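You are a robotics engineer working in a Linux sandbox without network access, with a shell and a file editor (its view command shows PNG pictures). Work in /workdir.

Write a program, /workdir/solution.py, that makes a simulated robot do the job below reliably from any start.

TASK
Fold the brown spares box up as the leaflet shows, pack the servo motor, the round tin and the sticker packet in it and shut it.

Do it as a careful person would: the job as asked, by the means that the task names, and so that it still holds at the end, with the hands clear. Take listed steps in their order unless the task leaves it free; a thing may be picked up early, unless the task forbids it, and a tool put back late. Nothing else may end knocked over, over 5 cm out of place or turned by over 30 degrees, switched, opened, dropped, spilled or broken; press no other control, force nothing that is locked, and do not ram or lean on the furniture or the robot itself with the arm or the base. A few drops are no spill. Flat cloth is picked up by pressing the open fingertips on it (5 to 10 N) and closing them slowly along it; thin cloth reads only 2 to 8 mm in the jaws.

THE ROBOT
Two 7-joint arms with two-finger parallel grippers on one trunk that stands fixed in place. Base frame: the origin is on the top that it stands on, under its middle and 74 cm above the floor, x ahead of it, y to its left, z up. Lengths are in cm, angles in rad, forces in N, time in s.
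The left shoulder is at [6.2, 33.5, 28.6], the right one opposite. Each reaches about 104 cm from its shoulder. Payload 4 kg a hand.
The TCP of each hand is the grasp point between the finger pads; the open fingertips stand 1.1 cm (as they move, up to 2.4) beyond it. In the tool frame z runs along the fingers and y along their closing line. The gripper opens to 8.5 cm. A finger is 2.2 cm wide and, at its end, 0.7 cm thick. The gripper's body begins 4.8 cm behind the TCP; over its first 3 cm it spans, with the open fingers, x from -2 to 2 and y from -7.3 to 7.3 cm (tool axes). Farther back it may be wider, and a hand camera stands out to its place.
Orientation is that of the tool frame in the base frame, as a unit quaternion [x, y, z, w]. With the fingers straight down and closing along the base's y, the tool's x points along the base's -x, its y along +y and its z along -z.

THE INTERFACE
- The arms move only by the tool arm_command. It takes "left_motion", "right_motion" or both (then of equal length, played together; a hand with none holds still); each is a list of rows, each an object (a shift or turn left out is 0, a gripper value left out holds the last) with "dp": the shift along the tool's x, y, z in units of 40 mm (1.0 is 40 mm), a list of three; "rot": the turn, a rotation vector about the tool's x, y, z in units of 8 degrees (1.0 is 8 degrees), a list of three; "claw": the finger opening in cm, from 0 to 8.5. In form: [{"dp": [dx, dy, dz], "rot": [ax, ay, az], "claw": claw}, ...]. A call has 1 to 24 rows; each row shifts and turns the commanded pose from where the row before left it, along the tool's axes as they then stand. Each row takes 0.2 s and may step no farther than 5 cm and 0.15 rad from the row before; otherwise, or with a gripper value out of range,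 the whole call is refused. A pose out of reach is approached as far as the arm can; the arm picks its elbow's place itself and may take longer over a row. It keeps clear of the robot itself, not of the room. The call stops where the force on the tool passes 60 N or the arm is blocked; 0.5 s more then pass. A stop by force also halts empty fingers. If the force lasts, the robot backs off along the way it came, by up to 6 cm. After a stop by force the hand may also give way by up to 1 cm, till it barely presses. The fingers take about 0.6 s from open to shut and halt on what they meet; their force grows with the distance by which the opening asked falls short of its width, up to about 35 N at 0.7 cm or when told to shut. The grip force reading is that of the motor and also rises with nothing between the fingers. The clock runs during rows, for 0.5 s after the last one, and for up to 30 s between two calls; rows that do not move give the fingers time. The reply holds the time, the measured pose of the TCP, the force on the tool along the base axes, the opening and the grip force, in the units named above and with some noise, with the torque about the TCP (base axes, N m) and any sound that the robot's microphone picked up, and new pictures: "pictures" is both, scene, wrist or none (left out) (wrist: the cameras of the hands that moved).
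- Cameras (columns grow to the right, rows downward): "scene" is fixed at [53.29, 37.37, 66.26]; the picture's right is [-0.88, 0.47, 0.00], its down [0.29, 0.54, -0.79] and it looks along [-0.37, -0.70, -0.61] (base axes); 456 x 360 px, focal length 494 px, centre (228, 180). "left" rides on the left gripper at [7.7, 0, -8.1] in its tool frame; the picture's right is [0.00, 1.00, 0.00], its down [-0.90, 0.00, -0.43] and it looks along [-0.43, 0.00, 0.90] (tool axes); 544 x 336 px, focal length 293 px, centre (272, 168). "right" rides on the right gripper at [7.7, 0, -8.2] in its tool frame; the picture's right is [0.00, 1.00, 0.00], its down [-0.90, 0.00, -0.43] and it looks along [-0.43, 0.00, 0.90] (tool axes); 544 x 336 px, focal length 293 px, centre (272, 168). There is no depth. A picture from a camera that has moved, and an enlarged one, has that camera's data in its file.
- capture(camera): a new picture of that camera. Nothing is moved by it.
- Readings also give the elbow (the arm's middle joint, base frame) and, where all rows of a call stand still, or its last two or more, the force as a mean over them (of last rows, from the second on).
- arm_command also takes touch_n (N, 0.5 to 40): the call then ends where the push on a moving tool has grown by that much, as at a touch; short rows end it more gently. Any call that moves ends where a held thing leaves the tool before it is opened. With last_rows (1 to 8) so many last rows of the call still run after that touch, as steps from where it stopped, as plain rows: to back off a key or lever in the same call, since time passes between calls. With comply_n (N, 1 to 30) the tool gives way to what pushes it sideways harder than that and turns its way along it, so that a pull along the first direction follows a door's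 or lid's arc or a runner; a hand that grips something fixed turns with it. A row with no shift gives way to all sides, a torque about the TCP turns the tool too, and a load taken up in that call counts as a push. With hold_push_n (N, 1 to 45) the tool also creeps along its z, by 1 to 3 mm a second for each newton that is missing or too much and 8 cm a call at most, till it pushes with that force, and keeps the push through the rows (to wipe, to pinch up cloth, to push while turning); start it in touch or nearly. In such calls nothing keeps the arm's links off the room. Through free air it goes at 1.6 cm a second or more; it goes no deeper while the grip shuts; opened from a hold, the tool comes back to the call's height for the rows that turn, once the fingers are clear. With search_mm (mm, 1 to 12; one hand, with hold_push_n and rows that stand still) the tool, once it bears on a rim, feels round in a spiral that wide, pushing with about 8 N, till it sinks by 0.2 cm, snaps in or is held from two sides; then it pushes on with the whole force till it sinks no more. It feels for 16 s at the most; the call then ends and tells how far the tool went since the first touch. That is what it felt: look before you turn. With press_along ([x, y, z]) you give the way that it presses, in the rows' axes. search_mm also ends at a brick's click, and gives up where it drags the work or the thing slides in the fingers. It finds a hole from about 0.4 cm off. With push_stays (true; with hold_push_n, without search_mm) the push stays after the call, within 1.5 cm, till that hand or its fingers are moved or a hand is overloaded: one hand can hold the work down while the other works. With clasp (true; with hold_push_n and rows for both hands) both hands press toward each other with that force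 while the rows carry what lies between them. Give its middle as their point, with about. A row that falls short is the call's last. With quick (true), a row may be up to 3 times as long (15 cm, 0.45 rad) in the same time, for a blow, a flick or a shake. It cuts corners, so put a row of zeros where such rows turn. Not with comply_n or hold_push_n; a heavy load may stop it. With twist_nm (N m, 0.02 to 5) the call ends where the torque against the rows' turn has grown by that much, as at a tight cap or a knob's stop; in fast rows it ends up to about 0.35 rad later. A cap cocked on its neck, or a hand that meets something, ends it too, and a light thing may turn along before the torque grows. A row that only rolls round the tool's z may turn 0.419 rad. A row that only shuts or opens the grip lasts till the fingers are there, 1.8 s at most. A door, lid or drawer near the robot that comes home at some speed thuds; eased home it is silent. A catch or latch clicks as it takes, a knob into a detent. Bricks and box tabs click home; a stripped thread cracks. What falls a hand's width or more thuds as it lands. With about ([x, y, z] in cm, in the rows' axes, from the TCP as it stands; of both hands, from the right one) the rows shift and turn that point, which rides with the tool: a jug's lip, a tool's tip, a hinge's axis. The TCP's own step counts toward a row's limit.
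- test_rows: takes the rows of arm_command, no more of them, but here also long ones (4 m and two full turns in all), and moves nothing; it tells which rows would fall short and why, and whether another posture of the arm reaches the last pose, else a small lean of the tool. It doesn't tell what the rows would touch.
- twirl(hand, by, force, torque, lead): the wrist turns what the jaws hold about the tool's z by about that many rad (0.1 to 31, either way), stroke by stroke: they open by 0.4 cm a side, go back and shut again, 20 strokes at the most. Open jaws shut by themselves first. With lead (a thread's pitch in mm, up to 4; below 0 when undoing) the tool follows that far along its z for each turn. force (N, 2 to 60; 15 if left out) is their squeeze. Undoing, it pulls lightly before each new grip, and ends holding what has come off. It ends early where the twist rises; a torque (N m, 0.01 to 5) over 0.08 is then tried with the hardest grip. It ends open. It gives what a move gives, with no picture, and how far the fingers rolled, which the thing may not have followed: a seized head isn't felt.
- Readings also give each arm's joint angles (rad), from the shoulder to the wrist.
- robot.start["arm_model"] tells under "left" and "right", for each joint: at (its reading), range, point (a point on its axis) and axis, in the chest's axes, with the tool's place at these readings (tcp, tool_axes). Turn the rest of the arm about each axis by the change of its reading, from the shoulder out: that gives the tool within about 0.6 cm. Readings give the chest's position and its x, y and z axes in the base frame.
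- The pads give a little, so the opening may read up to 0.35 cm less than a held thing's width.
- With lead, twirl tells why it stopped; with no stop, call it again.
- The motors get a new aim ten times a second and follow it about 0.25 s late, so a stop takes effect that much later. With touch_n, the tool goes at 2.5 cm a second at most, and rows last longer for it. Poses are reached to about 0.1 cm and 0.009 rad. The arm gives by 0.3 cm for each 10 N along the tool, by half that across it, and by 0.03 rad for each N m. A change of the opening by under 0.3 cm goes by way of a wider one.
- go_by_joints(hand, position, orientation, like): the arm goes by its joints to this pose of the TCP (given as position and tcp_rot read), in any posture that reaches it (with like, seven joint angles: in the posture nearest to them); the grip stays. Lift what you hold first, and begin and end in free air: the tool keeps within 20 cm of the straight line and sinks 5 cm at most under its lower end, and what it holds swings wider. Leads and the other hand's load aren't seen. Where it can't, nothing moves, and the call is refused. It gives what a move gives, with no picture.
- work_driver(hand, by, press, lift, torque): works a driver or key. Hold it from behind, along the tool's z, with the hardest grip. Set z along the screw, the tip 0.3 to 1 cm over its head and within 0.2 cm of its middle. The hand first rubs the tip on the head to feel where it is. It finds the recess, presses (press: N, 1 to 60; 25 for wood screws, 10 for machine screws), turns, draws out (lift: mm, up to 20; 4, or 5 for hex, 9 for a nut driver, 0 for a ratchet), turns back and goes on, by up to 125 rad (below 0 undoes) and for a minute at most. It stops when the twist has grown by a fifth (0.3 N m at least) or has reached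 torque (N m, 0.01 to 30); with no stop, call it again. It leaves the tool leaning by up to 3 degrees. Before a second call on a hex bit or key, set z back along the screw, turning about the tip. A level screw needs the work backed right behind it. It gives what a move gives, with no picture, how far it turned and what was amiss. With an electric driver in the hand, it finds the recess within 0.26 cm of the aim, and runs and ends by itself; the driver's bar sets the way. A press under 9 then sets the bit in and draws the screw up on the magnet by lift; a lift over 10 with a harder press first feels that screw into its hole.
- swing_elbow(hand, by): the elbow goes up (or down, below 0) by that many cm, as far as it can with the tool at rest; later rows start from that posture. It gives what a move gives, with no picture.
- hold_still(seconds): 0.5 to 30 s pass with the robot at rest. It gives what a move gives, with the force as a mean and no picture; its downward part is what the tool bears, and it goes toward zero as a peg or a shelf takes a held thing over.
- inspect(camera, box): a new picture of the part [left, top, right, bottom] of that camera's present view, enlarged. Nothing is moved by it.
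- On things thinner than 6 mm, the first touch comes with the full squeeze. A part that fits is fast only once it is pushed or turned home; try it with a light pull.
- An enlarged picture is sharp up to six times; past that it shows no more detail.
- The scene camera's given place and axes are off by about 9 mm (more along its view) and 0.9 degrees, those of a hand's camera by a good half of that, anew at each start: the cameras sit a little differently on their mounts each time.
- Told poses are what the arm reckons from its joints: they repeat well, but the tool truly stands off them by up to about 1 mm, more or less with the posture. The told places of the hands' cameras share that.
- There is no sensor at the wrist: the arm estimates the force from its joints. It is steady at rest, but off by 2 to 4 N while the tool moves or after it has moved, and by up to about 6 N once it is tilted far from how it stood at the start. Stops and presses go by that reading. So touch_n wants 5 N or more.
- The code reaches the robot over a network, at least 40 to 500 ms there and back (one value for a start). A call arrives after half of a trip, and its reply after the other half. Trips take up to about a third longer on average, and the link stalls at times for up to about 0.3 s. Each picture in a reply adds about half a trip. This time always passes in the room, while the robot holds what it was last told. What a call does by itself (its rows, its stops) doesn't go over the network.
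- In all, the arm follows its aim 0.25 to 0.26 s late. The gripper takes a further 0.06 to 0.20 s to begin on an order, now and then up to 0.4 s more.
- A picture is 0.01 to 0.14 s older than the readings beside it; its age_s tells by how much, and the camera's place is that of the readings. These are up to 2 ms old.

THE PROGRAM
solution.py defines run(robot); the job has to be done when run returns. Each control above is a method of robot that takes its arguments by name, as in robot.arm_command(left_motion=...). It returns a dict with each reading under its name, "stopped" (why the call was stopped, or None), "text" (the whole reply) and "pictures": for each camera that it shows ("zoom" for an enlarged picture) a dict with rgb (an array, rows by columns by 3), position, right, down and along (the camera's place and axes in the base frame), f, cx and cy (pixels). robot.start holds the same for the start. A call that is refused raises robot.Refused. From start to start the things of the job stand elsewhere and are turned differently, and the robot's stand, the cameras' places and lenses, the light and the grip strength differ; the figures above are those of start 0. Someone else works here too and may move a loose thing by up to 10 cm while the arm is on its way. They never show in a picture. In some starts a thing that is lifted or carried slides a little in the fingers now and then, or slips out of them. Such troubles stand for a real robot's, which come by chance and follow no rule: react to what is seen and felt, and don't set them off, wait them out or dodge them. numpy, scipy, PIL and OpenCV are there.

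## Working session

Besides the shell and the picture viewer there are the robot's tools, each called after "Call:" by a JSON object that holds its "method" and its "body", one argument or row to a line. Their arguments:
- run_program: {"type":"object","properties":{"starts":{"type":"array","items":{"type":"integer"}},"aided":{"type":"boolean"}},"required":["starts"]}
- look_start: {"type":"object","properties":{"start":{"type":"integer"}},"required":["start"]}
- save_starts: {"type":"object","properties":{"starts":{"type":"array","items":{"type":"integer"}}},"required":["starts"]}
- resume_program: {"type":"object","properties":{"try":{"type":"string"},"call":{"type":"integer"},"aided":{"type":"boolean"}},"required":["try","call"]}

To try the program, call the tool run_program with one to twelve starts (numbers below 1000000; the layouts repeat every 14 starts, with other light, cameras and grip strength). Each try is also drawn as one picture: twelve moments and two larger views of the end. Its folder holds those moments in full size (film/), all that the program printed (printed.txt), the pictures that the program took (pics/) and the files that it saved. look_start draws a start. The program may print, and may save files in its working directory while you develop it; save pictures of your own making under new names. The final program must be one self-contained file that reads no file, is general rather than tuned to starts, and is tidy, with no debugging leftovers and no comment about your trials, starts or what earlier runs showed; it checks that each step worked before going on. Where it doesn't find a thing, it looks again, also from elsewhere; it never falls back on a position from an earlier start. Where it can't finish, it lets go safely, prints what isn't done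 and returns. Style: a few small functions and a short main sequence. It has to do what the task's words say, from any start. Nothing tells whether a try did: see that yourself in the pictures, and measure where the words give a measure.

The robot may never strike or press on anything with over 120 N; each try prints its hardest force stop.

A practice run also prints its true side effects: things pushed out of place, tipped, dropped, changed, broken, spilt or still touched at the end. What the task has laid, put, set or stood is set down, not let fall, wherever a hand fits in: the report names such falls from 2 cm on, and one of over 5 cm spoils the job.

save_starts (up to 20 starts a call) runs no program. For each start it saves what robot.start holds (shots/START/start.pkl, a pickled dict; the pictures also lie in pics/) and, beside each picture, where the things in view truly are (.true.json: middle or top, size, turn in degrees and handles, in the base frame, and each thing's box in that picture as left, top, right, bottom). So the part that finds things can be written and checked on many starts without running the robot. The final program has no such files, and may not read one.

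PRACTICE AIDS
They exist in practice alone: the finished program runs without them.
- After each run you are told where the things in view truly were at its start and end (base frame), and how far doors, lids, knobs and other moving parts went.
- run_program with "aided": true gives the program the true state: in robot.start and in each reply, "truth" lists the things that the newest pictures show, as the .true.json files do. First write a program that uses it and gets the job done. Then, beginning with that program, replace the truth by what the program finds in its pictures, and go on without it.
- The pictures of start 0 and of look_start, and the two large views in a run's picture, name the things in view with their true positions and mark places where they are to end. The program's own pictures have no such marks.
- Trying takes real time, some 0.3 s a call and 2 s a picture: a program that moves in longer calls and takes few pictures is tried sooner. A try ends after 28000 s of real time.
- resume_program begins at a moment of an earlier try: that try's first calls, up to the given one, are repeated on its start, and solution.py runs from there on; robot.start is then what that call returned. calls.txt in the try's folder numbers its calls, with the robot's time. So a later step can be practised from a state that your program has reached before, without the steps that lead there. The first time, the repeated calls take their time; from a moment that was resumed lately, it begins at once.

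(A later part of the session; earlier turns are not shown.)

```bash
cd /workdir; wc -l src/*.py; cat src/a_base.py src/b_arm.py
```

```text
  128 src/a_base.py
  174 src/b_arm.py
  291 src/c_see.py
  344 src/d_fold.py
   98 src/e_0room.py
  131 src/e_pack.py
  220 src/f_main.py
   79 src/z_log.py
   31 src/z_trace.py
   25 src/z_x.py
 1521 total
"""Folds the brown spares box, packs the servo motor, the tin and the sticker packet in it and shuts it.

Lengths are in cm, angles in degrees. The box frame has its origin under the middle of the box's floor,
u toward the front wall, v along that wall and z up. A name's + or - tells its side in v.
The near arm, on whose side the box lies, works at -y; if that is the left arm, all poses are mirrored.
"""
from contextlib import suppress
from itertools import product
from typing import NamedTuple

import cv2
import numpy as np
from scipy.ndimage import gaussian_filter1d, map_coordinates
from scipy.optimize import least_squares
from scipy.spatial import KDTree
from scipy.spatial.transform import Rotation

U, V, UP = np.eye(3)
FRONT, SIDE, WALL, LID, FLAP = 7.46, 8.09, 5.31, 14.21, 4.65
UPPER_ARM, FOREARM, HAND = 42.08, 31.44, 30.95
FEET = np.array([(6, -33, 0), (0, 0, 0), (6, 33, 0)])  # of the near arm, the trunk and the far arm


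class Trouble(Exception):
    """A step cannot be done."""


# ---------------------------------------------------------------- geometry

def vec(*parts):
    return np.array(parts, float)


def cs(angle):
    return np.cos(np.radians(angle)), np.sin(np.radians(angle))


def level(azimuth):
    return vec(*cs(azimuth), 0)


def slope(angle):
    """The direction in the u-z plane that rises by this angle."""
    c, s = cs(angle)
    return vec(c, 0, s)


def azimuth_of(d):
    return np.degrees(np.arctan2(d[1], d[0]))


def turn(axis, angle):
    return Rotation.from_rotvec(np.radians(angle) * axis).as_matrix()


def hand_axes(camera, lean=0, toward=None):
    """Fingers down with the camera at this azimuth, then the wrist leant toward it, or toward another."""
    toward = camera if toward is None else toward
    return turn(level(toward + 90), lean) @ turn(UP, camera) @ np.diag([1.0, -1, -1])


def axes_from(x, z):
    return np.column_stack([x, np.cross(z, x), z])


class Way(NamedTuple):
    """A waypoint: the TCP's place, the tool's axes and the opening."""
    p: np.ndarray
    R: np.ndarray
    claw: float

    def moved(self, shift):
        return self._replace(p=self.p + shift)

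    def wrist(self):
        return self.back(HAND).p

    def back(self, distance):
        return self.moved(-distance * self.R[:, 2])

    def above(self, height):
        return self.moved(UP * max(0, height - self.p[2]))

    def opened(self, claw):
        return self._replace(claw=claw)

    def mirrored(self, flip):
        return Way(self.p * flip, self.R * np.outer(flip, flip), self.claw)


def tip_way(p, R, claw=0, at=(0, 0, 0)):
    """The waypoint that puts a point of the tool, measured from between the fingertips, on p."""
    reach = 5.7 * np.sqrt(1 - (claw / 11.4 - 0.11) ** 2) - 3.305
    return Way(np.asarray(p, float) - R @ (np.asarray(at) + reach * UP), R, claw)


class Frame:
    """Where the box lies on the table."""

    def __init__(self, x, y, azimuth):
        self.pose = vec(x, y, azimuth)
        self.origin, self.azimuth, self.R = vec(x, y, 0), azimuth, turn(UP, azimuth)

    def point(self, p):
        return self.origin + self.shift(p)

    def shift(self, d):
        return np.asarray(d, float) @ self.R.T

    def local(self, p):
        return (p - self.origin) @ self.R

    def moved(self, d):
        return Frame(*self.point(d)[:2], self.azimuth)

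    def toward(self, other, share):
        return Frame(*self.pose + share * (other.pose - self.pose))

    def way(self, p, R, claw=0, at=(0, 0, 0)):
        return tip_way(self.point(p), self.R @ R, claw, at)

    def tcp_way(self, p, R, claw=0):
        return Way(self.point(p), self.R @ R, claw)


ORIGIN = Frame(0, 0, 0)


# ---------------------------------------------------------------- arms

class Arm:
    """One arm with its hand and camera; aim is the pose last commanded."""

    def __init__(self, robot, name, side):
        self.robot, self.name, self.side = robot, name, side
        self.shoulder = vec(6, 33 * side, 28.58)
        self.flip = vec(1, side if name == "left" else -side, 1)
        self.mount = np.zeros(6)
        self.clicks = 0
        self.call("hold_still", seconds=0.5)
        self.aim = self.pose

    def call(self, control, **arguments):
        try:
            reply = getattr(self.robot, control)(**arguments)
        except self.robot.Refused as refusal:
            raise Trouble(f"a move of the {self.name} arm was refused: {refusal}") from refusal
        self.note(reply)
        return reply

    def note(self, reply):
        axes = Rotation.from_quat(reply[self.name + "_tcp_rot"]).as_matrix()
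        self.pose = Way(vec(*reply[self.name + "_position"]), axes, reply[self.name + "_opening"]).mirrored(self.flip)
        self.clicks += reply["text"].count("click")

    def settle(self):
        self.aim = self.pose.opened(self.aim.claw)

    def spare_reach(self, wrists):
        """How much nearer to the shoulder or farther from it the wrist could be."""
        span = np.linalg.norm(wrists - self.shoulder, axis=-1)
        return np.minimum(span - 24.4, UPPER_ARM + FOREARM - 0.2 - span)

    def elbow_up(self, wrists):
        """The upper arm's heading and pitch and the elbow's bend that put the wrist there, in rad."""
        x, y, z = np.moveaxis(wrists - self.shoulder, -1, 0)
        span = np.clip(np.linalg.norm([x, y, z], axis=0), 12, UPPER_ARM + FOREARM - 0.1)
        rise = np.arccos((UPPER_ARM ** 2 + span ** 2 - FOREARM ** 2) / (2 * UPPER_ARM * span))
        elbow = np.arccos((span ** 2 - UPPER_ARM ** 2 - FOREARM ** 2) / (2 * UPPER_ARM * FOREARM))
        return np.arctan2(y, x), np.arctan2(np.hypot(x, y), z) - rise, elbow

    def upper_arm(self, wrists):
        """The middle of the upper arm."""
        heading, pitch, _ = self.elbow_up(wrists)
        direction = np.sin(pitch) * np.cos(heading), np.sin(pitch) * np.sin(heading), np.cos(pitch)
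        return self.shoulder + UPPER_ARM / 2 * np.stack(direction, -1)

    def posture(self, way):
        """The joint angles for a waypoint with the elbow up."""
        heading, pitch, elbow = self.elbow_up(way.wrist())
        forearm = Rotation.from_euler("ZY", [heading, pitch + elbow])
        roll, bend, spin = (forearm.inv() * Rotation.from_matrix(way.R * vec(-1, -1, 1))).as_euler("ZYZ")
        return vec(-self.side * heading, pitch, 0, elbow, self.side * roll, bend, self.side * spin)

    def jump(self, way):
        """Goes by the joints through free air, which also sets the elbow up again."""
        p, R, _ = way.mirrored(self.flip)
        reply = self.call("go_by_joints", hand=self.name, position=p.tolist(),
                          orientation=Rotation.from_matrix(R).as_quat().tolist(), like=self.posture(way).tolist())
        self.settle()
        if reply["stopped"]:
            raise Trouble(f"the {self.name} arm was {reply['stopped']}")

    def rows(self, ways):
        ways = [way.mirrored(self.flip) for way in (self.aim, *ways)]
        return [{"dp": ((b.p - a.p) @ a.R / 4).tolist(),
                 "rot": (Rotation.from_matrix(a.R.T @ b.R).as_rotvec(degrees=True) / 8).tolist(),
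                 "claw": float(np.clip(b.claw, 0, 8.5))} for a, b in zip(ways, ways[1:])]

    def run(self, ways, **options):
        """Sends one row for each waypoint. Returns why the call stopped, or None."""
        reply = self.call("arm_command", **{self.name + "_motion": self.rows(ways)}, **options)
        self.aim = ways[-1]
        if "out of reach" in reply["text"] and np.linalg.norm(self.pose.p - self.aim.p) > 1:
            self.settle()
            raise Trouble(f"a pose is out of the {self.name} arm's reach")
        return reply["stopped"]

    def go(self, *path, step=2.0, swing=0.12, holding=False, **options):
        """Moves through the waypoints. Returns False if a thing being held was lost on the way."""
        ways = subdivide(self.aim, path, step, swing)
        while ways:
            stopped = self.run(ways[:24], **options)
            if not stopped:
                ways = ways[24:]
                continue
            self.settle()
            if "held thing left" not in stopped:
                raise Trouble(f"a move was {stopped}")
            if holding:
                return False
            row = int(stopped.split("row ")[1].split()[0])
            ways = subdivide(self.aim, ways[row - 1:], 4.5, 0.145)
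        return True

    def grip(self, claw, rows=3):
        self.go(*[self.aim.opened(claw)] * rows)
        return self.pose.claw

    def holds_card(self):
        return 0.08 < self.pose.claw < 0.5

    def touch(self, direction, depth, force=6):
        """Feels along a direction. Returns whether it met something."""
        start = self.aim
        ways = subdivide(start, [start.moved(direction * depth)], max(0.25, depth / 23), 0.1)
        stopped = self.run(ways, touch_n=force)
        if stopped:
            self.aim = start.moved(direction * ((self.pose.p - start.p) @ direction))
        return bool(stopped)

    def press(self, force, stay=True, rows=5):
        down = -UP @ self.aim.R * self.flip
        self.go(*[self.aim] * rows, hold_push_n=force, push_stays=stay, press_along=down.tolist())
        self.settle()

    def rise(self, height=16):
        self.go(self.aim.above(height), step=3)

    def enter(self, way, height=18):
        """From free air to over the waypoint and down on it."""
        self.jump(way.above(height))
        self.go(way.above(height), way, step=3)

    def let_go(self, wider=1.2):
        """Sets down what the hand carries, opens it and draws it back."""
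        self.settle()
        if self.aim.claw == 0 and self.pose.claw > 1.5:
            self.touch(-UP, self.pose.p[2] - 1, 5)
        self.grip(min(self.pose.claw + wider, 8.5))
        self.go(self.aim.back(6), self.aim.back(6).above(16))

    def wait(self, seconds):
        self.call("hold_still", seconds=seconds)

    def stand_at(self, post):
        if np.linalg.norm(self.pose.p - post.p) > 1:
            self.jump(post)
            self.grip(8.5)

    def view(self, post=None):
        """A picture from where the hand is, or from this waypoint."""
        if post:
            self.stand_at(post)
        return View(self.robot.capture(camera=self.name)["pictures"][self.name], self.mount, self.flip)


def subdivide(start, path, step, swing, least=1):
    """Waypoints along the path that lie no more than step cm and swing rad apart."""
    ways = []
    for end in path:
        shift, spin = end.p - start.p, Rotation.from_matrix(start.R.T @ end.R).as_rotvec()
        count = max(least, int(np.ceil(max(np.linalg.norm(shift) / step, np.linalg.norm(spin) / swing))))
        for share in np.arange(1, count + 1) / count:
            R = start.R @ Rotation.from_rotvec(share * spin).as_matrix()
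            ways.append(Way(start.p + share * shift, R, end.claw))
        start = end
    return ways


def go_together(arms, ends):
    """Moves both hands in step, each to its waypoint."""
    count = max(len(subdivide(arm.aim, [end], 2, 0.1)) for arm, end in zip(arms, ends))
    motions = {arm.name + "_motion": arm.rows(subdivide(arm.aim, [end], 2, 0.1, count)) for arm, end in zip(arms, ends)}
    reply = arms[0].call("arm_command", **motions)
    for arm, end in zip(arms, ends):
        arm.note(reply)
        arm.aim = arm.pose.opened(end.claw) if reply["stopped"] else end
    if reply["stopped"] and "held thing left" not in reply["stopped"]:
        raise Trouble(f"the arms were {reply['stopped']}")
```

```bash
cd /workdir; cat src/c_see.py
```

```text
# ---------------------------------------------------------------- the card's shape

def mirrored(*half):
    return list(half) + [(r, -w) for r, w in reversed(half)]


EAR = [(0, 0.2), (5.9, 0.2), (5.9, 4.15), (4, 5.13), (0, 5.13)]
WING = [(0, 0.3), (1.7, 1.2), (3.3, 3.2), (4.6, 5.6), (4.6, 12.05), (0, 13.95)]
# name: (parent, crease's place in the parent, direction in the parent, outline as (from the crease, along it))
PANELS = {"front wall": ("floor", (FRONT, 0), (1, 0), mirrored((0, 8.2), (WALL, 8.2))),
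          "wall top": ("front wall", (WALL, 0), (1, 0), mirrored((0, 8.0), (0.49, 8.0))),
          "inner wall": ("wall top", (0.49, 0), (1, 0), mirrored((0, 7.85), (5.1, 7.6))),
          "back wall": ("floor", (-FRONT, 0), (-1, 0), mirrored((0, 8.2), (WALL, 8.2))),
          "lid": ("back wall", (WALL, 0), (1, 0), mirrored((0, 7.72), (LID, 7.72))),
          "flap": ("lid", (LID, 0), (1, 0), mirrored((0, 7.4), (FLAP, 6.1)))}
for mark, sign in (("+", 1), ("-", -1)):
    PANELS["side" + mark] = ("floor", (0, sign * SIDE), (0, sign), mirrored((0, 7.21), (WALL, 7.21)))
    PANELS["front ear" + mark] = ("side" + mark, (0, 7.21), (0, 1), EAR)
    PANELS["back ear" + mark] = ("side" + mark, (0, -7.21), (0, -1), EAR)
    PANELS["wing" + mark] = ("lid", (0, sign * 7.72), (0, sign), WING)


def panels(fold):
    """The outlines of the card's panels in the box frame, with each crease at its angle in fold."""
    frames = {"floor": (0.1 * UP, U, V, UP)}
    outlines = {"floor": vec(*[(u, v, 0.1) for u, v in mirrored((-FRONT, SIDE), (FRONT, SIDE))])}
    for name, (parent, (r, w), (ahead, aside), outline) in PANELS.items():
        origin, out, along, inside = frames[parent]
        origin = origin + r * out + w * along
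        out, along = ahead * out + aside * along, along if ahead else out
        c, s = cs(fold[name])
        out, inside = c * out + s * inside, c * inside - s * out
        frames[name] = origin, out, along, inside
        outlines[name] = origin + np.array(outline) @ np.array([out, along])
    return outlines


def dots_on(corners):
    """Weights of the corners that give dots along an outline, and the outline's direction at each."""
    unit, dots, directions = np.eye(len(corners)), [], []
    for a, b in zip(unit, np.roll(unit, -1, 0)):
        length = np.linalg.norm((b - a) @ corners)
        count = int(length / 0.7) + 1
        dots += [a + (b - a) * (k + 0.5) / count for k in range(count)]
        directions += [(b - a) / length] * count
    return np.array([dots, directions])


FLAT = dict.fromkeys(PANELS, 0.0)
DOTS = {name: dots_on(corners) for name, corners in panels(FLAT).items()}


def edge_dots(box, outlines):
    dots, directions = np.concatenate([DOTS[name] @ corners for name, corners in outlines.items()], axis=1)
    return box.point(dots), box.shift(directions)


def spots_within(outlines, shares):
    """Points at these shares of the way from each panel's middle to its corners."""
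    return np.vstack([share * corners + (1 - share) * corners.mean(0)
                      for corners in outlines.values() for share in shares])


# ---------------------------------------------------------------- seeing

CELL = 0.125
GRID = np.dstack(np.meshgrid(np.arange(4, 68, CELL), np.arange(-66, 10, CELL), 0.0))
BOARD, BOARD_SLOPE = (8.7, 21, 27.5), slope(122.3)  # the leaflet's half depth, half width and height


class View:
    """A picture with its camera's place, corrected by the mount's error (shift and turn in the camera's axes)."""

    def __init__(self, picture, mount, flip=1):
        self.picture, self.mount = picture, mount
        self.place = vec(*picture["position"]) * flip
        self.axes = (vec(*(picture[name] for name in ("right", "down", "along"))) * flip).T
        logs = np.log(cv2.GaussianBlur(picture["rgb"].astype(np.float32), (0, 0), 0.7) + 6)
        self.light = logs.mean(2)
        tint = logs[..., :2] - logs[..., 1:]
        greyish = (np.abs(tint).max(2) < 0.16) & (self.light > 4)
        self.red, self.yellow = np.moveaxis(tint - np.median(tint[greyish], axis=0), 2, 0)
        self.brown = np.clip(np.minimum(self.red + self.yellow, 3 * self.yellow) / 0.45, 0, 1)
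        self.pale = self.light - 2 * np.maximum(np.hypot(self.red, self.yellow) - 0.1, 0)

    def project(self, points):
        seen = ((points - self.place) @ self.axes - self.mount[:3]) @ turn(self.mount[3:], 1)
        centre = vec(self.picture["cx"], self.picture["cy"]) - 0.5
        return centre + self.picture["f"] * seen[..., :2] / np.maximum(seen[..., 2:], 1)

    def from_above(self, image, z, outside=0):
        """The image as it would lie on the table's grid at this height."""
        pixels = np.float32(np.clip(self.project(GRID + z * UP), -9, 9999))
        return cv2.remap(np.float32(image), pixels, None, cv2.INTER_LINEAR, borderValue=outside)

    def cover(self, box, outlines):
        """The pixels that the card would cover."""
        image = np.zeros(self.brown.shape, np.uint8)
        for corners in outlines.values():
            cv2.fillPoly(image, [np.int32(8 * self.project(box.point(corners)))], 1, shift=3)
        return image

    def across(self, dots, directions):
        """The pixels of dots on an edge, and the edge's normals there."""
        pixels = self.project(dots)
        along = self.project(dots + 0.1 * directions) - pixels
        return pixels, along[:, ::-1] * (1, -1) / (np.linalg.norm(along, axis=1, keepdims=True) + 1e-9)


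def sample(image, pixels, outside=np.nan):
    return map_coordinates(image, [pixels[..., 1], pixels[..., 0]], output=float, order=1, cval=outside)


def profiles(image, pixels, normals, offsets):
    return sample(image, pixels[:, None] + normals[:, None] * np.reshape(offsets, (-1, 1)))


def search(score, around, spread, step):
    """The frame with the best score within this spread of another's x, y and azimuth, and that score."""
    xs, ys, azimuths = (middle + np.arange(-half, half + by / 2, by)
                        for middle, half, by in zip(around.pose, spread, step))
    places = np.array([(x, y, 0) for x in xs for y in ys])
    scores = np.array([score(lambda points: places[:, None] + points @ turn(UP, azimuth).T) for azimuth in azimuths])
    row, column = np.unravel_index(scores.argmax(), scores.shape)
    return Frame(*places[column, :2], azimuths[row]), scores.max()


def search_card(views, fold, around, spread):
    """The place where the most of the card's shape falls on brown."""
    spots = spots_within(panels(fold), (0.4, 0.9))
    evidence = [cv2.GaussianBlur(view.brown, (0, 0), 2) - 0.35 for view in views]

    def score(placed):
        return sum(sample(image, view.project(placed(spots)), 0).sum(1) for view, image in zip(views, evidence))

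    return search(score, around, spread, (1.5, 1.5, 6))[0]


def match_outline(view, box, fold, reach):
    """Pairs the dots of the card's silhouette with the nearest ends of the brown within reach pixels."""
    outlines = panels(fold)
    pixels, normals = view.across(*edge_dots(box, outlines))
    side = profiles(view.cover(box, outlines), pixels, normals, (-3, 3)) @ (1, -1)
    normals = normals * np.sign(side)[:, None]
    offsets = np.arange(-reach - 3, reach + 3.1, 0.25)
    drop = np.nan_to_num(-4 * gaussian_filter1d(profiles(view.brown, pixels, normals, offsets), 4, order=1))
    best = (drop * np.exp(-(offsets / (2 * reach + 3)) ** 2)).argmax(1)
    rim = np.abs(side) > 0.9
    found = rim & (drop[np.arange(len(best)), best] > 0.1) & (np.abs(offsets[best]) <= reach)
    return np.flatnonzero(found), (pixels + normals * offsets[best, None])[found], normals[found], rim.sum()


def fit_card(views, box, fold, reaches, mounts=()):
    """Fits the box's place, its bent creases and these mounts to the silhouettes. Also returns the share that fits."""
    prior = np.concatenate([box.pose, list(fold.values()), *mounts])
    leeway = np.concatenate([(5, 5, 10), [3 if angle else 0.02 for angle in fold.values()], [0.15] * 6 * len(mounts)])

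    def unpack(step):
        pose, angles, errors = np.split(prior + step * leeway, (3, 3 + len(fold)))
        for mount, error in zip(mounts, errors.reshape(-1, 6)):
            mount[:] = error
        return Frame(*pose), dict(zip(fold, angles))

    def misses(step):
        place, angles = unpack(step)
        dots, _ = edge_dots(place, panels(angles))
        gaps = np.concatenate([((view.project(dots[which]) - pixels) * normals).sum(1)
                               for view, (which, pixels, normals, _) in zip(views, matches)])
        return np.concatenate([gaps / (1 + (4 * gaps / reach) ** 2) ** 0.25, step])

    step = np.zeros(len(prior))
    for reach in reaches:
        matches = [match_outline(view, *unpack(step), reach) for view in views]
        step = least_squares(misses, step, method="lm", max_nfev=6 * len(prior)).x
    place, angles = unpack(step)
    share = sum(len(match[0]) for match in matches) / max(1, sum(match[3] for match in matches))
    return place, {name: angles[name] if fold[name] else 0 for name in fold}, share


def scan_crease(views, box, fold, name):
    """The angle of a crease at which the card covers the brown best and its panel's edges lie on edges."""
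    def score(angle):
        outlines = panels({**fold, name: angle})
        dots = edge_dots(box, {name: outlines[name]})
        total = 0
        for view in views:
            pixels, normals = view.across(*dots)
            steps = np.abs(np.diff(profiles(view.light, pixels, normals, (-1.5, 0, 1.5)))).sum(1)
            covered = view.brown[view.cover(box, outlines) > 0]
            total += np.nansum(np.minimum(steps / 0.3, 1)) + (covered - 0.5).sum() / 20
        return total

    return max(range(-24, 125, 2), key=score)


def measure_card(views, box, fold, creases):
    """Fits the card near where it is expected and measures these creases afresh."""
    box, fold, share = fit_card(views, box, fold, (16, 8, 4, 2))
    for _ in creases[:2]:
        for name in creases:
            fold[name] = scan_crease(views, box, fold, name)
        box, fold, share = fit_card(views, box, fold, (8, 4, 2))
    return box, fold, share


def find_table_edge(views, box):
    """The table's edge ahead of the card, as a frame on it whose u points off the table."""
    def score(placed):
        total = 0
        for view in views:
            inner, outer = (view.project(placed(np.linspace(-35 * V, 25 * V, 41) + u * U)) for u in (-width, width))
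            bare = np.maximum(sample(view.brown, inner), sample(view.brown, outer)) < 0.8
            steps = [sample(image, inner) - sample(image, outer) for image in (view.light, view.red, view.yellow)]
            total += np.linalg.norm(np.nansum(bare * np.clip(steps, -0.12, 0.12), 2), axis=0)
        return total

    edge = Frame(*box.pose + (27, 0, 0))
    for width, spread, step in ((1.2, (22, 0, 40), (1, 1, 2.5)), (0.4, (1.5, 0, 3), (0.25, 1, 0.5))):
        edge, _ = search(score, edge, spread, step)
    return edge


def find_leaflet(views):
    """The frame under the leaflet's white board with u toward its reader, or None if it does not stand in view."""
    def border(inset):
        foot = [v * V + inset * BOARD_SLOPE for v in np.linspace(-19, 19, 12)]
        sides = [v * V + r * BOARD_SLOPE for v in (BOARD[1] - inset, inset - BOARD[1]) for r in np.linspace(2, 20, 6)]
        return BOARD[0] * U + np.array(foot + sides)

    def score(placed):
        inner, outer = placed(border(1.2 * width)), placed(border(-1.2 * width))
        steps = [sample(paper, view.project(inner)) - sample(ground, view.project(outer))
                 for view, (paper, ground) in zip(views, images)]
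        foot, sides = np.split(np.nansum(np.clip(steps, -0.25, 0.25), 0), 2, axis=1)
        return np.minimum(foot.sum(1), 2 * sides.sum(1))

    board = Frame(27, 0, 0)
    for width, spread, step in ((3, (33, 45, 180), (3, 3, 12)), (1, (4, 4, 12), (1, 1, 3)),
                                (0.4, (1, 1, 3), (0.33, 0.33, 1))):
        ink = np.ones([int(7 * width) | 1] * 2)
        images = [[cv2.GaussianBlur(image, (0, 0), 2 * width) for image in (cv2.dilate(view.pale, ink), view.light)]
                  for view in views]
        board, contrast = search(score, board, spread, step)
    return board if contrast > 7 else None


class Thing(NamedTuple):
    """Something to pack, as seen on the table; under a doubt of 1 the sighting is sure."""
    centre: np.ndarray
    azimuth: float
    doubt: float


def find_patch(view, masks, heights, length, width):
    """The patch in any of the masks that, laid on all these heights, is most like a rectangle of this size."""
    things = [Thing(vec(0, 0, 0), 0, np.inf)]
    for mask in masks:
        mask = cv2.morphologyEx(np.uint8(mask), cv2.MORPH_CLOSE, np.ones((7, 7)))
        footprint = np.all([view.from_above(mask, z) > 0.5 for z in heights], axis=0)
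        for contour in cv2.findContours(np.uint8(footprint), cv2.RETR_EXTERNAL, cv2.CHAIN_APPROX_SIMPLE)[0]:
            centre, sides, angle = cv2.minAreaRect(contour)
            if cv2.contourArea(contour) * CELL ** 2 > 0.2 * length * width:
                misfit = abs(max(sides) * CELL / length - 1) + abs(min(sides) * CELL / width - 1)
                azimuth = angle + 90 * (sides[0] < sides[1])
                things.append(Thing(GRID[0, 0] + CELL * vec(*centre, 0), azimuth, misfit / 0.3))
    return min(things, key=lambda thing: thing.doubt)


def find_packet(view):
    """Goes by its green, which glare may pale."""
    return find_patch(view, [(view.red < -tint) & (view.yellow > 0) for tint in (0.3, 0.11)], (0, 1.8), 5.5, 3.6)


def find_servo(view):
    """Goes by the purple label, which glare may pale, or with more doubt by the black case."""
    label = find_patch(view, [(view.red > tint) & (view.yellow < -1.8 * tint) for tint in (0.2, 0.065)], [2], 3.2, 2.1)
    case = find_patch(view, [(view.light < np.median(view.light) - 0.7) & (view.brown < 0.4)], (0, 2), 4.8, 3.8)
    return label if label.doubt < 2.5 else case._replace(doubt=1.5 + case.doubt)


def find_tin(view):
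    """Looks for a disc of the tin's size that is paler than what lies all round it."""
    light, pale = (view.from_above(image, 2, np.nan) for image in (view.light, view.pale))

    def shifted(image, radius, azimuth):
        return np.roll(image, np.int32(np.round(-radius / CELL * level(azimuth)[1::-1])), (0, 1))

    steps = [np.clip(shifted(pale, 1.6, azimuth) - shifted(light, 2.4, azimuth), -0.3, 0.3)
             for azimuth in range(0, 360, 15)]
    score = cv2.GaussianBlur(np.nan_to_num(np.mean(steps, 0) + np.min(steps, 0)), (0, 0), 1.5)
    return Thing(GRID[np.unravel_index(score.argmax(), score.shape)], 0, (0.22 / max(score.max(), 1e-6)) ** 2)
```

```bash
cd /workdir; cat src/d_fold.py src/e_0room.py
```

```text
# ---------------------------------------------------------------- folding the tray

def hold_down(arm, box, u, v, camera, lean, toward=None):
    """Presses the card on the table with the shut fingers till the hand is moved again."""
    R = hand_axes(camera, lean, toward)
    lowest = -np.sign(R[2].round(2)) * vec(1.1, 0.7, 0)
    arm.enter(box.way((u, v, 1.3), R, 0, lowest))
    if not arm.touch(-UP, 2):
        raise Trouble("no table under the hand that holds the card down")
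    arm.press(16)


def pinch(arm, what):
    arm.grip(0)
    if not arm.holds_card():
        raise Trouble(f"the {arm.name} hand did not get hold of {what}")


def drag_card(arm, box, goal):
    """Slides the flat card toward the goal under the open fingertips, a little too far since they slip and give."""
    places = [(u, 8.2, 1) for u in (-10, -4.5, -2, 2)]
    at = next((place for place in places if box.point(place)[0] > 19), places[-1])
    arm.enter(box.way(at, hand_axes(0), 7.5))
    arm.touch(-UP, 2)
    arm.press(9, stay=False, rows=3)
    shift, twist = goal.point(at) - box.point(at), goal.azimuth - box.azimuth
    end = Way(arm.aim.p + 1.08 * shift + np.clip(shift / 2, -0.2, 0.2),
              turn(UP, 1.03 * twist + np.clip(1.5 * twist, -3.2, 3.2)) @ arm.aim.R, 7.5)
    arm.go(end, step=1.5, swing=0.05, hold_push_n=9)
    arm.settle()
    arm.rise()


def side_grip(arm, box, claw=0):
    """The waypoint for pinching the upright side on this arm's hand from above."""
    return box.tcp_way((2, arm.side * SIDE, 4.3), hand_axes(180, 22) if arm.side > 0 else hand_axes(0), claw)


def shift_tray(arms, box, goal):
    """Slides the box to the goal by a side, with the first of these arms that reaches well."""
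    def spare(arm):
        ways = side_grip(arm, box).above(18), side_grip(arm, box), side_grip(arm, goal)
        return min(2, *[arm.spare_reach(way.wrist()) for way in ways])

    arm = max(arms, key=spare)
    arm.enter(side_grip(arm, box, 4))
    pinch(arm, "the side")
    arm.go(side_grip(arm, goal), step=1.5, swing=0.05)
    arm.grip(3)
    arm.rise()


def peel_side(arm, box):
    """Feels for the side's edge on the table and lifts it by friction along its arc."""
    out = arm.side * V
    arm.enter(box.way(out * (SIDE + WALL + 0.9) + UP, hand_axes(90 * arm.side), 0, (-1.1, 0, 0)))
    arm.touch(-UP, 2, 5)
    if not arm.touch(box.shift(-out), 2):
        return arm.rise()
    arc = []
    for angle in np.linspace(0, 62, 9):
        (c, s), bite = cs(angle), np.interp(angle, (0, 60), (0.55, 0.3))
        arc.append(arm.pose.opened(0).moved(box.shift(out * ((WALL - bite) * c - WALL) + UP * (WALL - bite / 2) * s)))
    arm.go(*arc, step=0.8)


def fold_side(arm, holder, box, angle_now):
    """Folds the side on this arm's hand well past upright, so that it springs back to upright."""
    def at(v, z, lean):
        return box.way((0, arm.side * (SIDE + v), z), hand_axes(90 * arm.side, lean), 0, (-1.1, 0, 0))

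    hold_down(holder, box, 0, 4 * holder.side, 90 * holder.side, 20)
    if angle_now < 22:
        peel_side(arm, box)
    else:
        arm.enter(at(6.5, 6, 10))
    over = [at(4.3 * c + 0.1 * s, 0.1 + 4.3 * s - 0.1 * c, 8) for c, s in map(cs, (105, 120, 130, 140, 148))]
    arm.go(at(5.8, 4.7, 10), at(5.8, 1.7, 32), step=1.5)
    arm.go(at(3, 1.9, 32), at(1.5, 2.9, 25), at(0.1, 3.8, 15), *over, step=0.8)
    arm.wait(20)
    arm.go(over[1], at(0.1, 3.8, 15), at(3, 4.5, 10), at(3, 14, 10), step=1.5)
    holder.rise()


def sweep_ear(arm, box, end, side, camera, lean=0):
    """Sweeps an ear (end: 1 front, -1 back) round its upright crease with one finger of the open hand."""
    across, along = vec(-0.766, -0.643), vec(0.643, -0.766)
    path = []
    for angle in (-31, -15, 0, 16, 33, 50, 70, 90, 108, 125, 140, 150, 160):
        radius = np.interp(angle, (50, 70, 90, 108), (5.3, 3.9, 4.4, 4.6))
        claw = np.interp(angle, (-31, -15, 0, 16, 33), (8.5, 8, 7, 5.5, 4))
        c, s = cs(angle)
        p = vec(7.21, 8.2) + radius * vec(c, -s) + 0.1 * vec(s, c) + (1.1 if angle > 50 else -1.1) * along
        p += across * (claw / 2 + (0.7 if angle > 140 else 0))
        R = hand_axes(camera, lean * np.interp(angle, (33, 50, 70), (1, 0.65, 0)))
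        path.append(box.way((end * p[0], side * p[1], 0.7), R, claw))
    arm.enter(path[0], 15)
    arm.go(*path[1:], step=1.2)
    arm.wait(6)
    arm.go(*path[-2:5:-1])
    arm.rise()


def fold_back_ear(arm, holder, box):
    hold_down(holder, box, 5, 4.5 * holder.side, 90 * holder.side, 22)
    sweep_ear(arm, box, -1, arm.side, -90 - 40 * arm.side, 0 if arm.side > 0 else 20)
    holder.rise()


def fold_front_ear(far, near, box, side):
    hold_down(far, box, -10.5, 0, 180, 20, 160)
    sweep_ear(near, box, 1, side, -50 * side)
    far.rise()


def straighten_sides(arms, box):
    """Pushes the sides, which the sweeps have splayed, upright from both hands at once."""
    def beside(arm, v):
        return box.way((1.5, arm.side * v, 4), hand_axes(90 * arm.side, 20), 0, (-1.1, 0, 0))

    for arm in arms:
        arm.enter(beside(arm, 11))
    go_together(arms, [beside(arm, 9) for arm in arms])
    go_together(arms, [beside(arm, 8) for arm in arms])
    arms[0].wait(2)
    go_together(arms, [beside(arm, 11) for arm in arms])
    go_together(arms, [beside(arm, 13).above(16) for arm in arms])


def crease_front(arm, holder, box):
    """Takes the inner wall from the side, where it overhangs the table, and creases it and the front wall."""
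    def fork(wall, curl, aside=45, tilt=0, claw=0, depth=2.6, gap=0):
        out, (c, s) = slope(wall + curl), cs(aside)
        R = turn(out, -tilt) @ axes_from(-out * s - V * c, V * s - out * c)
        under = -np.sign(R[:, 1] @ slope(wall + curl + 90))
        crease = vec(FRONT, -7.7, 0.1) + WALL * slope(wall) + 0.49 * slope(wall + curl / 4)
        return box.way(crease + (3.4 if aside > 65 else 4) * out, R, claw, (0, under * (claw / 2 - gap), -depth))

    hold_down(holder, box, -4.5, 0.5, 180, 14, 150)
    arm.enter(fork(0, 0, 85, 36, 4.5, -2, 1.5))
    arm.go(fork(0, 0, 85, 36, 4.5, 2.3, 1), fork(10, 4, 85, 30, 3.5, 2.3, 0.1), fork(22, 8, 72, 26, 3, 2.3, 0.1),
           fork(32, 12, 60, 15, 2, 2.3, 0.1), fork(32, 22, 48, 0, 1.2, gap=0.4), step=1, swing=0.1)
    pinch(arm, "the inner wall")
    arm.go(*[fork(wall, curl) for wall, curl in ((30, 45), (28, 65), (27, 82), (27, 100))], step=1, swing=0.1)
    arm.wait(3)
    arm.go(*[fork(wall, curl) for wall, curl in ((42, 76), (60, 56), (76, 44))], step=1, swing=0.1)
    arm.go(fork(60, 45, claw=2.5, gap=1.2), fork(45, 45, claw=3.5, gap=1.7), fork(45, 45, claw=3.5, depth=-4, gap=1.7),
           step=1, swing=0.1)
    arm.rise(18)
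    holder.rise()


def tuck_front(arm, holder, box):
    """The front finger sets the front wall upright while the rear one rolls the inner wall down over the ears."""
    def jaw(u, z, claw=4.5):
        return box.way((u + claw / 2, -2, z), hand_axes(-90, 25), claw)

    hold_down(holder, box, -4.5, 0.5, 180, 14, 150)
    arm.enter(jaw(15, 7.6))
    arm.go(jaw(12.5, 8), jaw(10, 8.7), jaw(8.5, 8.7), jaw(7.1, 8.4), jaw(6.1, 7.95), jaw(5.5, 7.3), jaw(5.2, 6.3),
           jaw(4.9, 5.5), jaw(4.3, 5.2), jaw(3.5, 5.1), jaw(3.9, 4.5, 4), jaw(4.4, 3.8, 3.5), jaw(5, 3.1, 2.9),
           jaw(5.7, 2.4, 2), step=0.6)
    for z in (2.6, 3, 3.4):  # the hand rises as it shuts, since the tabs have to ride up on the floor
        arm.go(jaw(6.3, z - 0.4, 1.3), jaw(7.4, z, 0), step=0.6)
        if 0.3 < arm.grip(0) < 1:
            return holder.rise()
    raise Trouble("the inner wall did not roll over the ears")


def seat_front(far, near, box):
    """Presses the wall's top down and eases the pinch, so that the inner wall slides down till its tabs click home."""
    far.enter(box.way((7.2, 4.5, 7.2), hand_axes(0)))
    far.touch(-UP, 3, 5)
    for force, claw in ((24, 1.3), (12, 0), (30, 1.3), (12, 0), (34, 1.3), (8, 0), (40, 1.3), (12, 0)):
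        far.press(force)
        near.grip(claw)
        if far.clicks + near.clicks:
            break
    else:
        raise Trouble("the front wall's tabs did not click home")
    far.rise()
    near.grip(3)
    near.rise()


def lock_front(far, near, box):
    tuck_front(near, far, box)
    seat_front(far, near, box)


# ---------------------------------------------------------------- folding the lid

def lid_point(wall, lid, r, v=0, inward=0):
    """The point r along the lid, with the back wall and the lid folded by these angles."""
    return (vec(-FRONT, v, 0.1) + WALL * slope(180 - wall) + r * slope(180 - wall - lid)
            + inward * slope(90 - wall - lid))


def lid_grip(arm, box, claw, lift=0, forward=0):
    """The waypoint for pinching the upright lid from above, across the flap's crease."""
    return box.way((forward - FRONT, 4 * arm.side, 18.2 + lift), hand_axes(90 * arm.side, 27)).opened(claw)


def raise_back_wall(far, near, box, wall_now):
    """Tips the tray on its front edge, takes the lid with the near hand and lowers the tray in front of it."""
    def lift(tilt):
        return 2 * FRONT * cs(tilt)[1]

    def tipped(tilt, claw=0):
        R, grip = turn(V, tilt), side_grip(far, ORIGIN)
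        p = vec(-FRONT, 0, lift(tilt) + 0.02 * min(tilt, 10)) + R @ (grip.p + FRONT * U)
        return box.tcp_way(p, R @ grip.R, claw)

    def catch(lean, claw, deeper=0):
        c, s = cs(lean)
        return lid_grip(near, box, claw, lift(59) + 18.2 * (s - 1) + 0.15 - deeper, -18.2 * c)

    near.jump(box.tcp_way((-5, -20, 36), hand_axes(-90, 27)))
    far.enter(tipped(0, 3.5))
    pinch(far, "the side")
    far.go(*map(tipped, (10, 20, 35, 50, 59)), step=1.5, swing=0.1)
    leans = 90 + (wall_now - 32.5) * vec(1, 0.6, 0.12)
    near.go(catch(leans[0], 8.5, 0.7).back(9))
    near.go(catch(leans[0], 8.5, 0.7), catch(leans[1], 6.5, 0.5), catch(leans[2], 3), catch(90, 1.5), step=1.5)
    near.grip(0)
    tilt = 59
    while tilt > 26 and near.holds_card():
        tilt -= 8.5
        go_together((far, near), (tipped(tilt), lid_grip(near, box, 0, lift(tilt) + 0.35)))
    if not near.holds_card():
        near.let_go(7)
        pinch(far, "the side")
        far.go(*map(tipped, np.linspace(tilt, 0, 6)), step=1.5, swing=0.1)
        raise Trouble("the lid did not stay in the near hand")
    far.grip(3.5)
    far.go(far.aim.back(6), far.aim.moved(box.shift((6, 8, 14))))
    near.go(lid_grip(near, box, 0), step=1)


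def fold_wing(arm, box):
    """Sweeps the wing on this arm's side far inward, while the other hand holds the lid upright."""
    def at(u, v, z=14, lean=45):
        return box.way((u - FRONT, arm.side * (7.72 + v), z), hand_axes(0, lean, 75 * arm.side))

    path = []
    for angle, radius in ((-35, 4.2), (0, 3.7), (25, 3.7), (50, 3.7), (75, 3.8), (90, 3.9), (105, 2.8), (120, 3.6),
                          (138, 3.7), (163, 3.7)):
        c, s = cs(angle)
        path.append(at(radius * s - 0.1 * c + (1.1 if angle > 90 else -1.1), radius * c + 0.1 * s + 0.45))
    arm.grip(0)
    for way in (at(10, 8.5, 24, 24), at(-3.6, 8.3, 17, 35), path[0]):
        arm.jump(way)
    arm.go(*path[1:], step=1)
    arm.wait(8)
    arm.go(at(6.3, -3), at(12, 5, 22, 24))


def hand_lid_over(giver, taker, box):
    grip = lid_grip(taker, box, 3)
    taker.jump(grip.back(11).moved(box.shift(4 * taker.side * V)))
    taker.go(grip.back(11), grip)
    pinch(taker, "the lid")
    giver.grip(2.5)
    giver.go(giver.aim.back(10), giver.aim.back(10).moved(box.shift((8, 6 * giver.side, 0))))


def fold_flap(far, near, box):
    """With the flap in the far hand, lays the lid back and bends the flap forward."""
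    def flap(wall, angle, claw=0):
        out, (c, s) = slope(180 - wall - angle), cs(np.interp(angle, (0, 60), (22, 27)))
        R = axes_from(V * c - out * s, -out * c - V * s)
        return box.way(lid_point(wall, 0, LID, 2) + 1.5 * out, R).opened(claw)

    hold_down(near, box, 2, -1, 0, 20, -40)
    far.grip(1.2)
    far.go(lid_grip(far, box, 1.2), flap(90, 0, 1.2), step=1)
    pinch(far, "the flap")
    far.go(*[flap(*angles) for angles in ((80, 15), (70, 32), (62, 50), (54, 66), (44, 82), (37, 95), (32, 105))],
            step=1.5, swing=0.1)
    far.wait(4)
    far.go(flap(32, 85), flap(32, 65), step=1.5)
    far.grip(3)
    far.go(far.aim.back(8), far.aim.back(8).moved(box.shift((0, 3, 5))), step=1.5)
    near.rise()


def on_lid(rise, short=3.4):
    """The point on the lid's outside this far short of the flap, with the lid still open by this angle."""
    return lid_point(90, 90 - rise, LID - short, 0, -0.1)


def corner_way(box, p, pitch=0, claw=8.5, aside=0):
    """The far hand astride the lid and its flap, with the rear pad's lower corner on p."""
    R = turn(V, pitch) @ hand_axes(90, 20 + 15 * aside)
    return box.way(p + (2.3 + 3 * aside) * V, R, claw, (1.1, -np.sign(R[0, 1]) * claw / 2, 0))


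def swing_lid(far, near, box, wall_now, lid_now):
    """Swings the lid most of the way over with the far hand, while the near one keeps the box from sliding."""
    def behind(wall, lid):
        aside = np.interp(wall, (66, 90), (1, 0.2))
        return corner_way(box, lid_point(wall, lid, 14.3) - vec(0.1, 0, 2.1), aside=aside)

    front_stop = box.way((7.7, 0, 2.5), hand_axes(0, 45), 7.5, (-1.1, 0, 0))
    near.enter(front_stop.moved(box.shift(2 * U)), 14)
    near.go(front_stop, step=1)
    path = [corner_way(box, on_lid(*place)) for place in ((82, 2.4), (72, 2.7), (60, 3.1), (50, 3.4))]
    if wall_now + lid_now < 105:
        path = [behind(*angles) for angles in np.linspace((wall_now, lid_now), (90, 0), 7)] + path
    far.enter(path[0].moved(box.shift(-2 * U)), 24)
    far.go(*path, step=1)
    near.go(front_stop.moved(box.shift((4, -4, 0))), front_stop.moved(box.shift((4, -20, 10))))
    far.go(corner_way(box, on_lid(40)), corner_way(box, on_lid(32)), step=1)


def tuck_flap(arm, box):
    """The rear finger holds the lid while the front one leads the flap round its crease and down into the box."""
    def tuck(rise, flap):
        span = lid_point(90, 90 - rise, LID) + 3 * slope(rise - flap) + 0.1 * slope(rise - flap + 90) - on_lid(rise)
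        return corner_way(box, on_lid(rise), np.degrees(np.arctan2(-span[2], span[0])), np.linalg.norm(span))

    for steep in (115, 122, 129):
        arm.go(corner_way(box, on_lid(25), -10), step=1, swing=0.06)
        arm.go(*[tuck(25, flap) for flap in (33, 33, 33, 55, 70, 85, 100, steep)], step=0.7, swing=0.06)
        arm.go(tuck(21, steep), tuck(17, steep), tuck(13, steep - 11), step=0.7, swing=0.06)
        if arm.pose.claw < arm.aim.claw + 0.5 and arm.pose.p[2] < arm.aim.p[2] + 0.5:
            return
        arm.go(tuck(25, 70), corner_way(box, on_lid(32)), step=1)
    raise Trouble("the flap would not go into the box")


def shut_lid(far, near, box, fold):
    """Swings the lid over, tucks the flap in against the near hand set behind the box and presses the lid home."""
    back_stop = box.way((-7.7, -1.5, 3.2), hand_axes(180), 7.5, (-1.1, 0, 0))
    swing_lid(far, near, box, fold["back wall"], fold["lid"])
    near.jump(back_stop.moved(box.shift((0, -13, 14))))
    near.go(*[back_stop.moved(box.shift(d)) for d in ((-2, -5, 8), (-1.3, 0, 1), (0, 0, 0))])
    tuck_flap(far, box)
    far.grip(5.2)
    far.go(*[corner_way(box, on_lid(rise), pitch, 5.2) for rise, pitch in ((13, 10), (13, 0), (6, -4), (0, -6))],
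           step=0.7, swing=0.06)
    far.wait(3)
    far.rise()
    near.go(back_stop.moved(box.shift((-1.3, 0, 1))), back_stop.moved(box.shift((-1, -6, 12))))
# ---------------------------------------------------------------- room to work

class Room:
    """What bounds the work: the table's edge, the leaflet and how far along the edge things are seen to stand."""

    def __init__(self, views, box, things):
        self.edge, self.leaflet = find_table_edge(views, box), find_leaflet(views)
        standing = [*FEET, *[thing.centre for thing in things], (self.leaflet or box).origin]
        self.ends = np.sort(self.edge.local(np.array(standing))[:, 1])[[0, -1]]

    def inside(self, points):
        """How far points lie within the table's edge."""
        return -self.edge.local(points)[..., 0]

    def between_ends(self, points):
        return np.ptp(self.ends) / 2 - np.abs(self.edge.local(points)[..., 1] - self.ends.mean())

    def gap(self, points, behind=7):
        """How far points are from the leaflet, and from the unseen room that begins so far behind it."""
        if not self.leaflet:
            return np.full(points.shape[:-1], np.inf)
        u, v, z = np.moveaxis(self.leaflet.local(points), -1, 0)
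        ahead = (u - BOARD[0]) * BOARD_SLOPE[2] - z * BOARD_SLOPE[0]
        beside = np.linalg.norm(np.maximum([ahead, -u - BOARD[0], np.abs(v) - BOARD[1], z - BOARD[2]], 0), axis=0)
        return np.minimum(beside, u + BOARD[0] + behind)


def hand_balls(way):
    """Balls (x, y, z, radius) that fill the fingertips, the knuckles, the camera and last the wrist."""
    tips = [(x, side * (way.claw / 2 + 0.35), 1, 0.45) for x in (-0.7, 0.7) for side in (-1, 1)]
    balls = vec(*tips, (0, 5, -5.5, 2), (0, -5, -5.5, 2), (7.8, 0, -8.8, 2.5), (7, 4.5, -13.6, 2.6),
                (7, -4.5, -13.6, 2.6), (0, 0, -11, 3.8), (0, 0, -20, 3.8), (0, 0, -HAND, 5))
    return np.column_stack([way.p + balls[:, :3] @ way.R.T, balls[:, 3]])


def card_points(fold, every=3):
    """Points along the panels' edges and within them, in the box frame."""
    outlines = panels(fold)
    return np.vstack([edge_dots(ORIGIN, outlines)[0][::every], spots_within(outlines, (0.15, 0.55))])


class StandIn(Arm):
    """Takes an arm's place in a rehearsal: it moves nothing and notes where the hand would be and would touch down."""

    def __init__(self, arm):
        self.name, self.side, self.flip, self.shoulder = arm.name, arm.side, arm.flip, arm.shoulder
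        self.clicks, self.balls, self.touches = 0, [], []

    @property
    def pose(self):
        return self.aim.opened(max(self.aim.claw, 0.4))

    def call(self, control, **arguments):
        return {"stopped": None, "text": ""}

    def note(self, reply):
        pass

    def rows(self, ways):
        self.balls += map(hand_balls, ways[::-3])

    def jump(self, way):
        self.aim = way
        self.rows([way])

    def touch(self, direction, depth, force=6):
        self.touches.append(hand_balls(self.aim)[:4, :3].mean(0))
        self.jump(self.aim.moved(direction))
        return True


def choose_site(room, stand_ins, fold, start, usual):
    """Where the box is to lie for what was rehearsed: as usual or, if that is cramped, at a roomier place nearby."""
    card, balls = card_points(fold), np.vstack([np.vstack(arm.balls) for arm in stand_ins])
    sunk = balls[balls[:, 2] - balls[:, 3] < -0.6]
    borne = [(6, v, 0) for v in (-7, 7)] if fold["front wall"] > 80 else [(3, 0, 0)]
    borne = vec(*borne, *[point for arm in stand_ins for point in arm.touches])

    def margin(placed):
        margins = [room.inside(placed(borne)) - 1, -room.inside(placed(sunk[:, :3])) - sunk[:, 3],
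                   room.gap(placed(balls[:, :3])) - balls[:, 3]]
        margins += [room.gap(share * placed(card) + (1 - share) * start.point(card)) - 0.5 for share in (0.5, 1)]
        margins += [3 * (np.linalg.norm(placed(card) - foot, axis=2) - 4.5) for foot in FEET]
        for arm in stand_ins:
            wrists = placed(np.array(arm.balls)[:, -1, :3])
            margins += [arm.spare_reach(wrists), room.gap(arm.upper_arm(wrists), 14) - 12]
        return np.hstack(margins).min(1)

    def score(placed):
        return np.minimum(margin(placed), 2.5) - np.linalg.norm(placed(card) - start.point(card), axis=2).mean(1) / 12

    if search(margin, usual, (0, 0, 0), (1, 1, 1))[1] > 1.2:
        return usual
    azimuth, turning = room.edge.azimuth / 2, abs(room.edge.azimuth) / 2 + 5  # from as usual to square with the edge
    site, _ = search(score, Frame(34, -22, azimuth), (12, 14, turning), (2, 2, 4))
    return search(score, Frame(*site.pose[:2], azimuth), (3, 3, turning), (0.5, 0.5, 2))[0]
```

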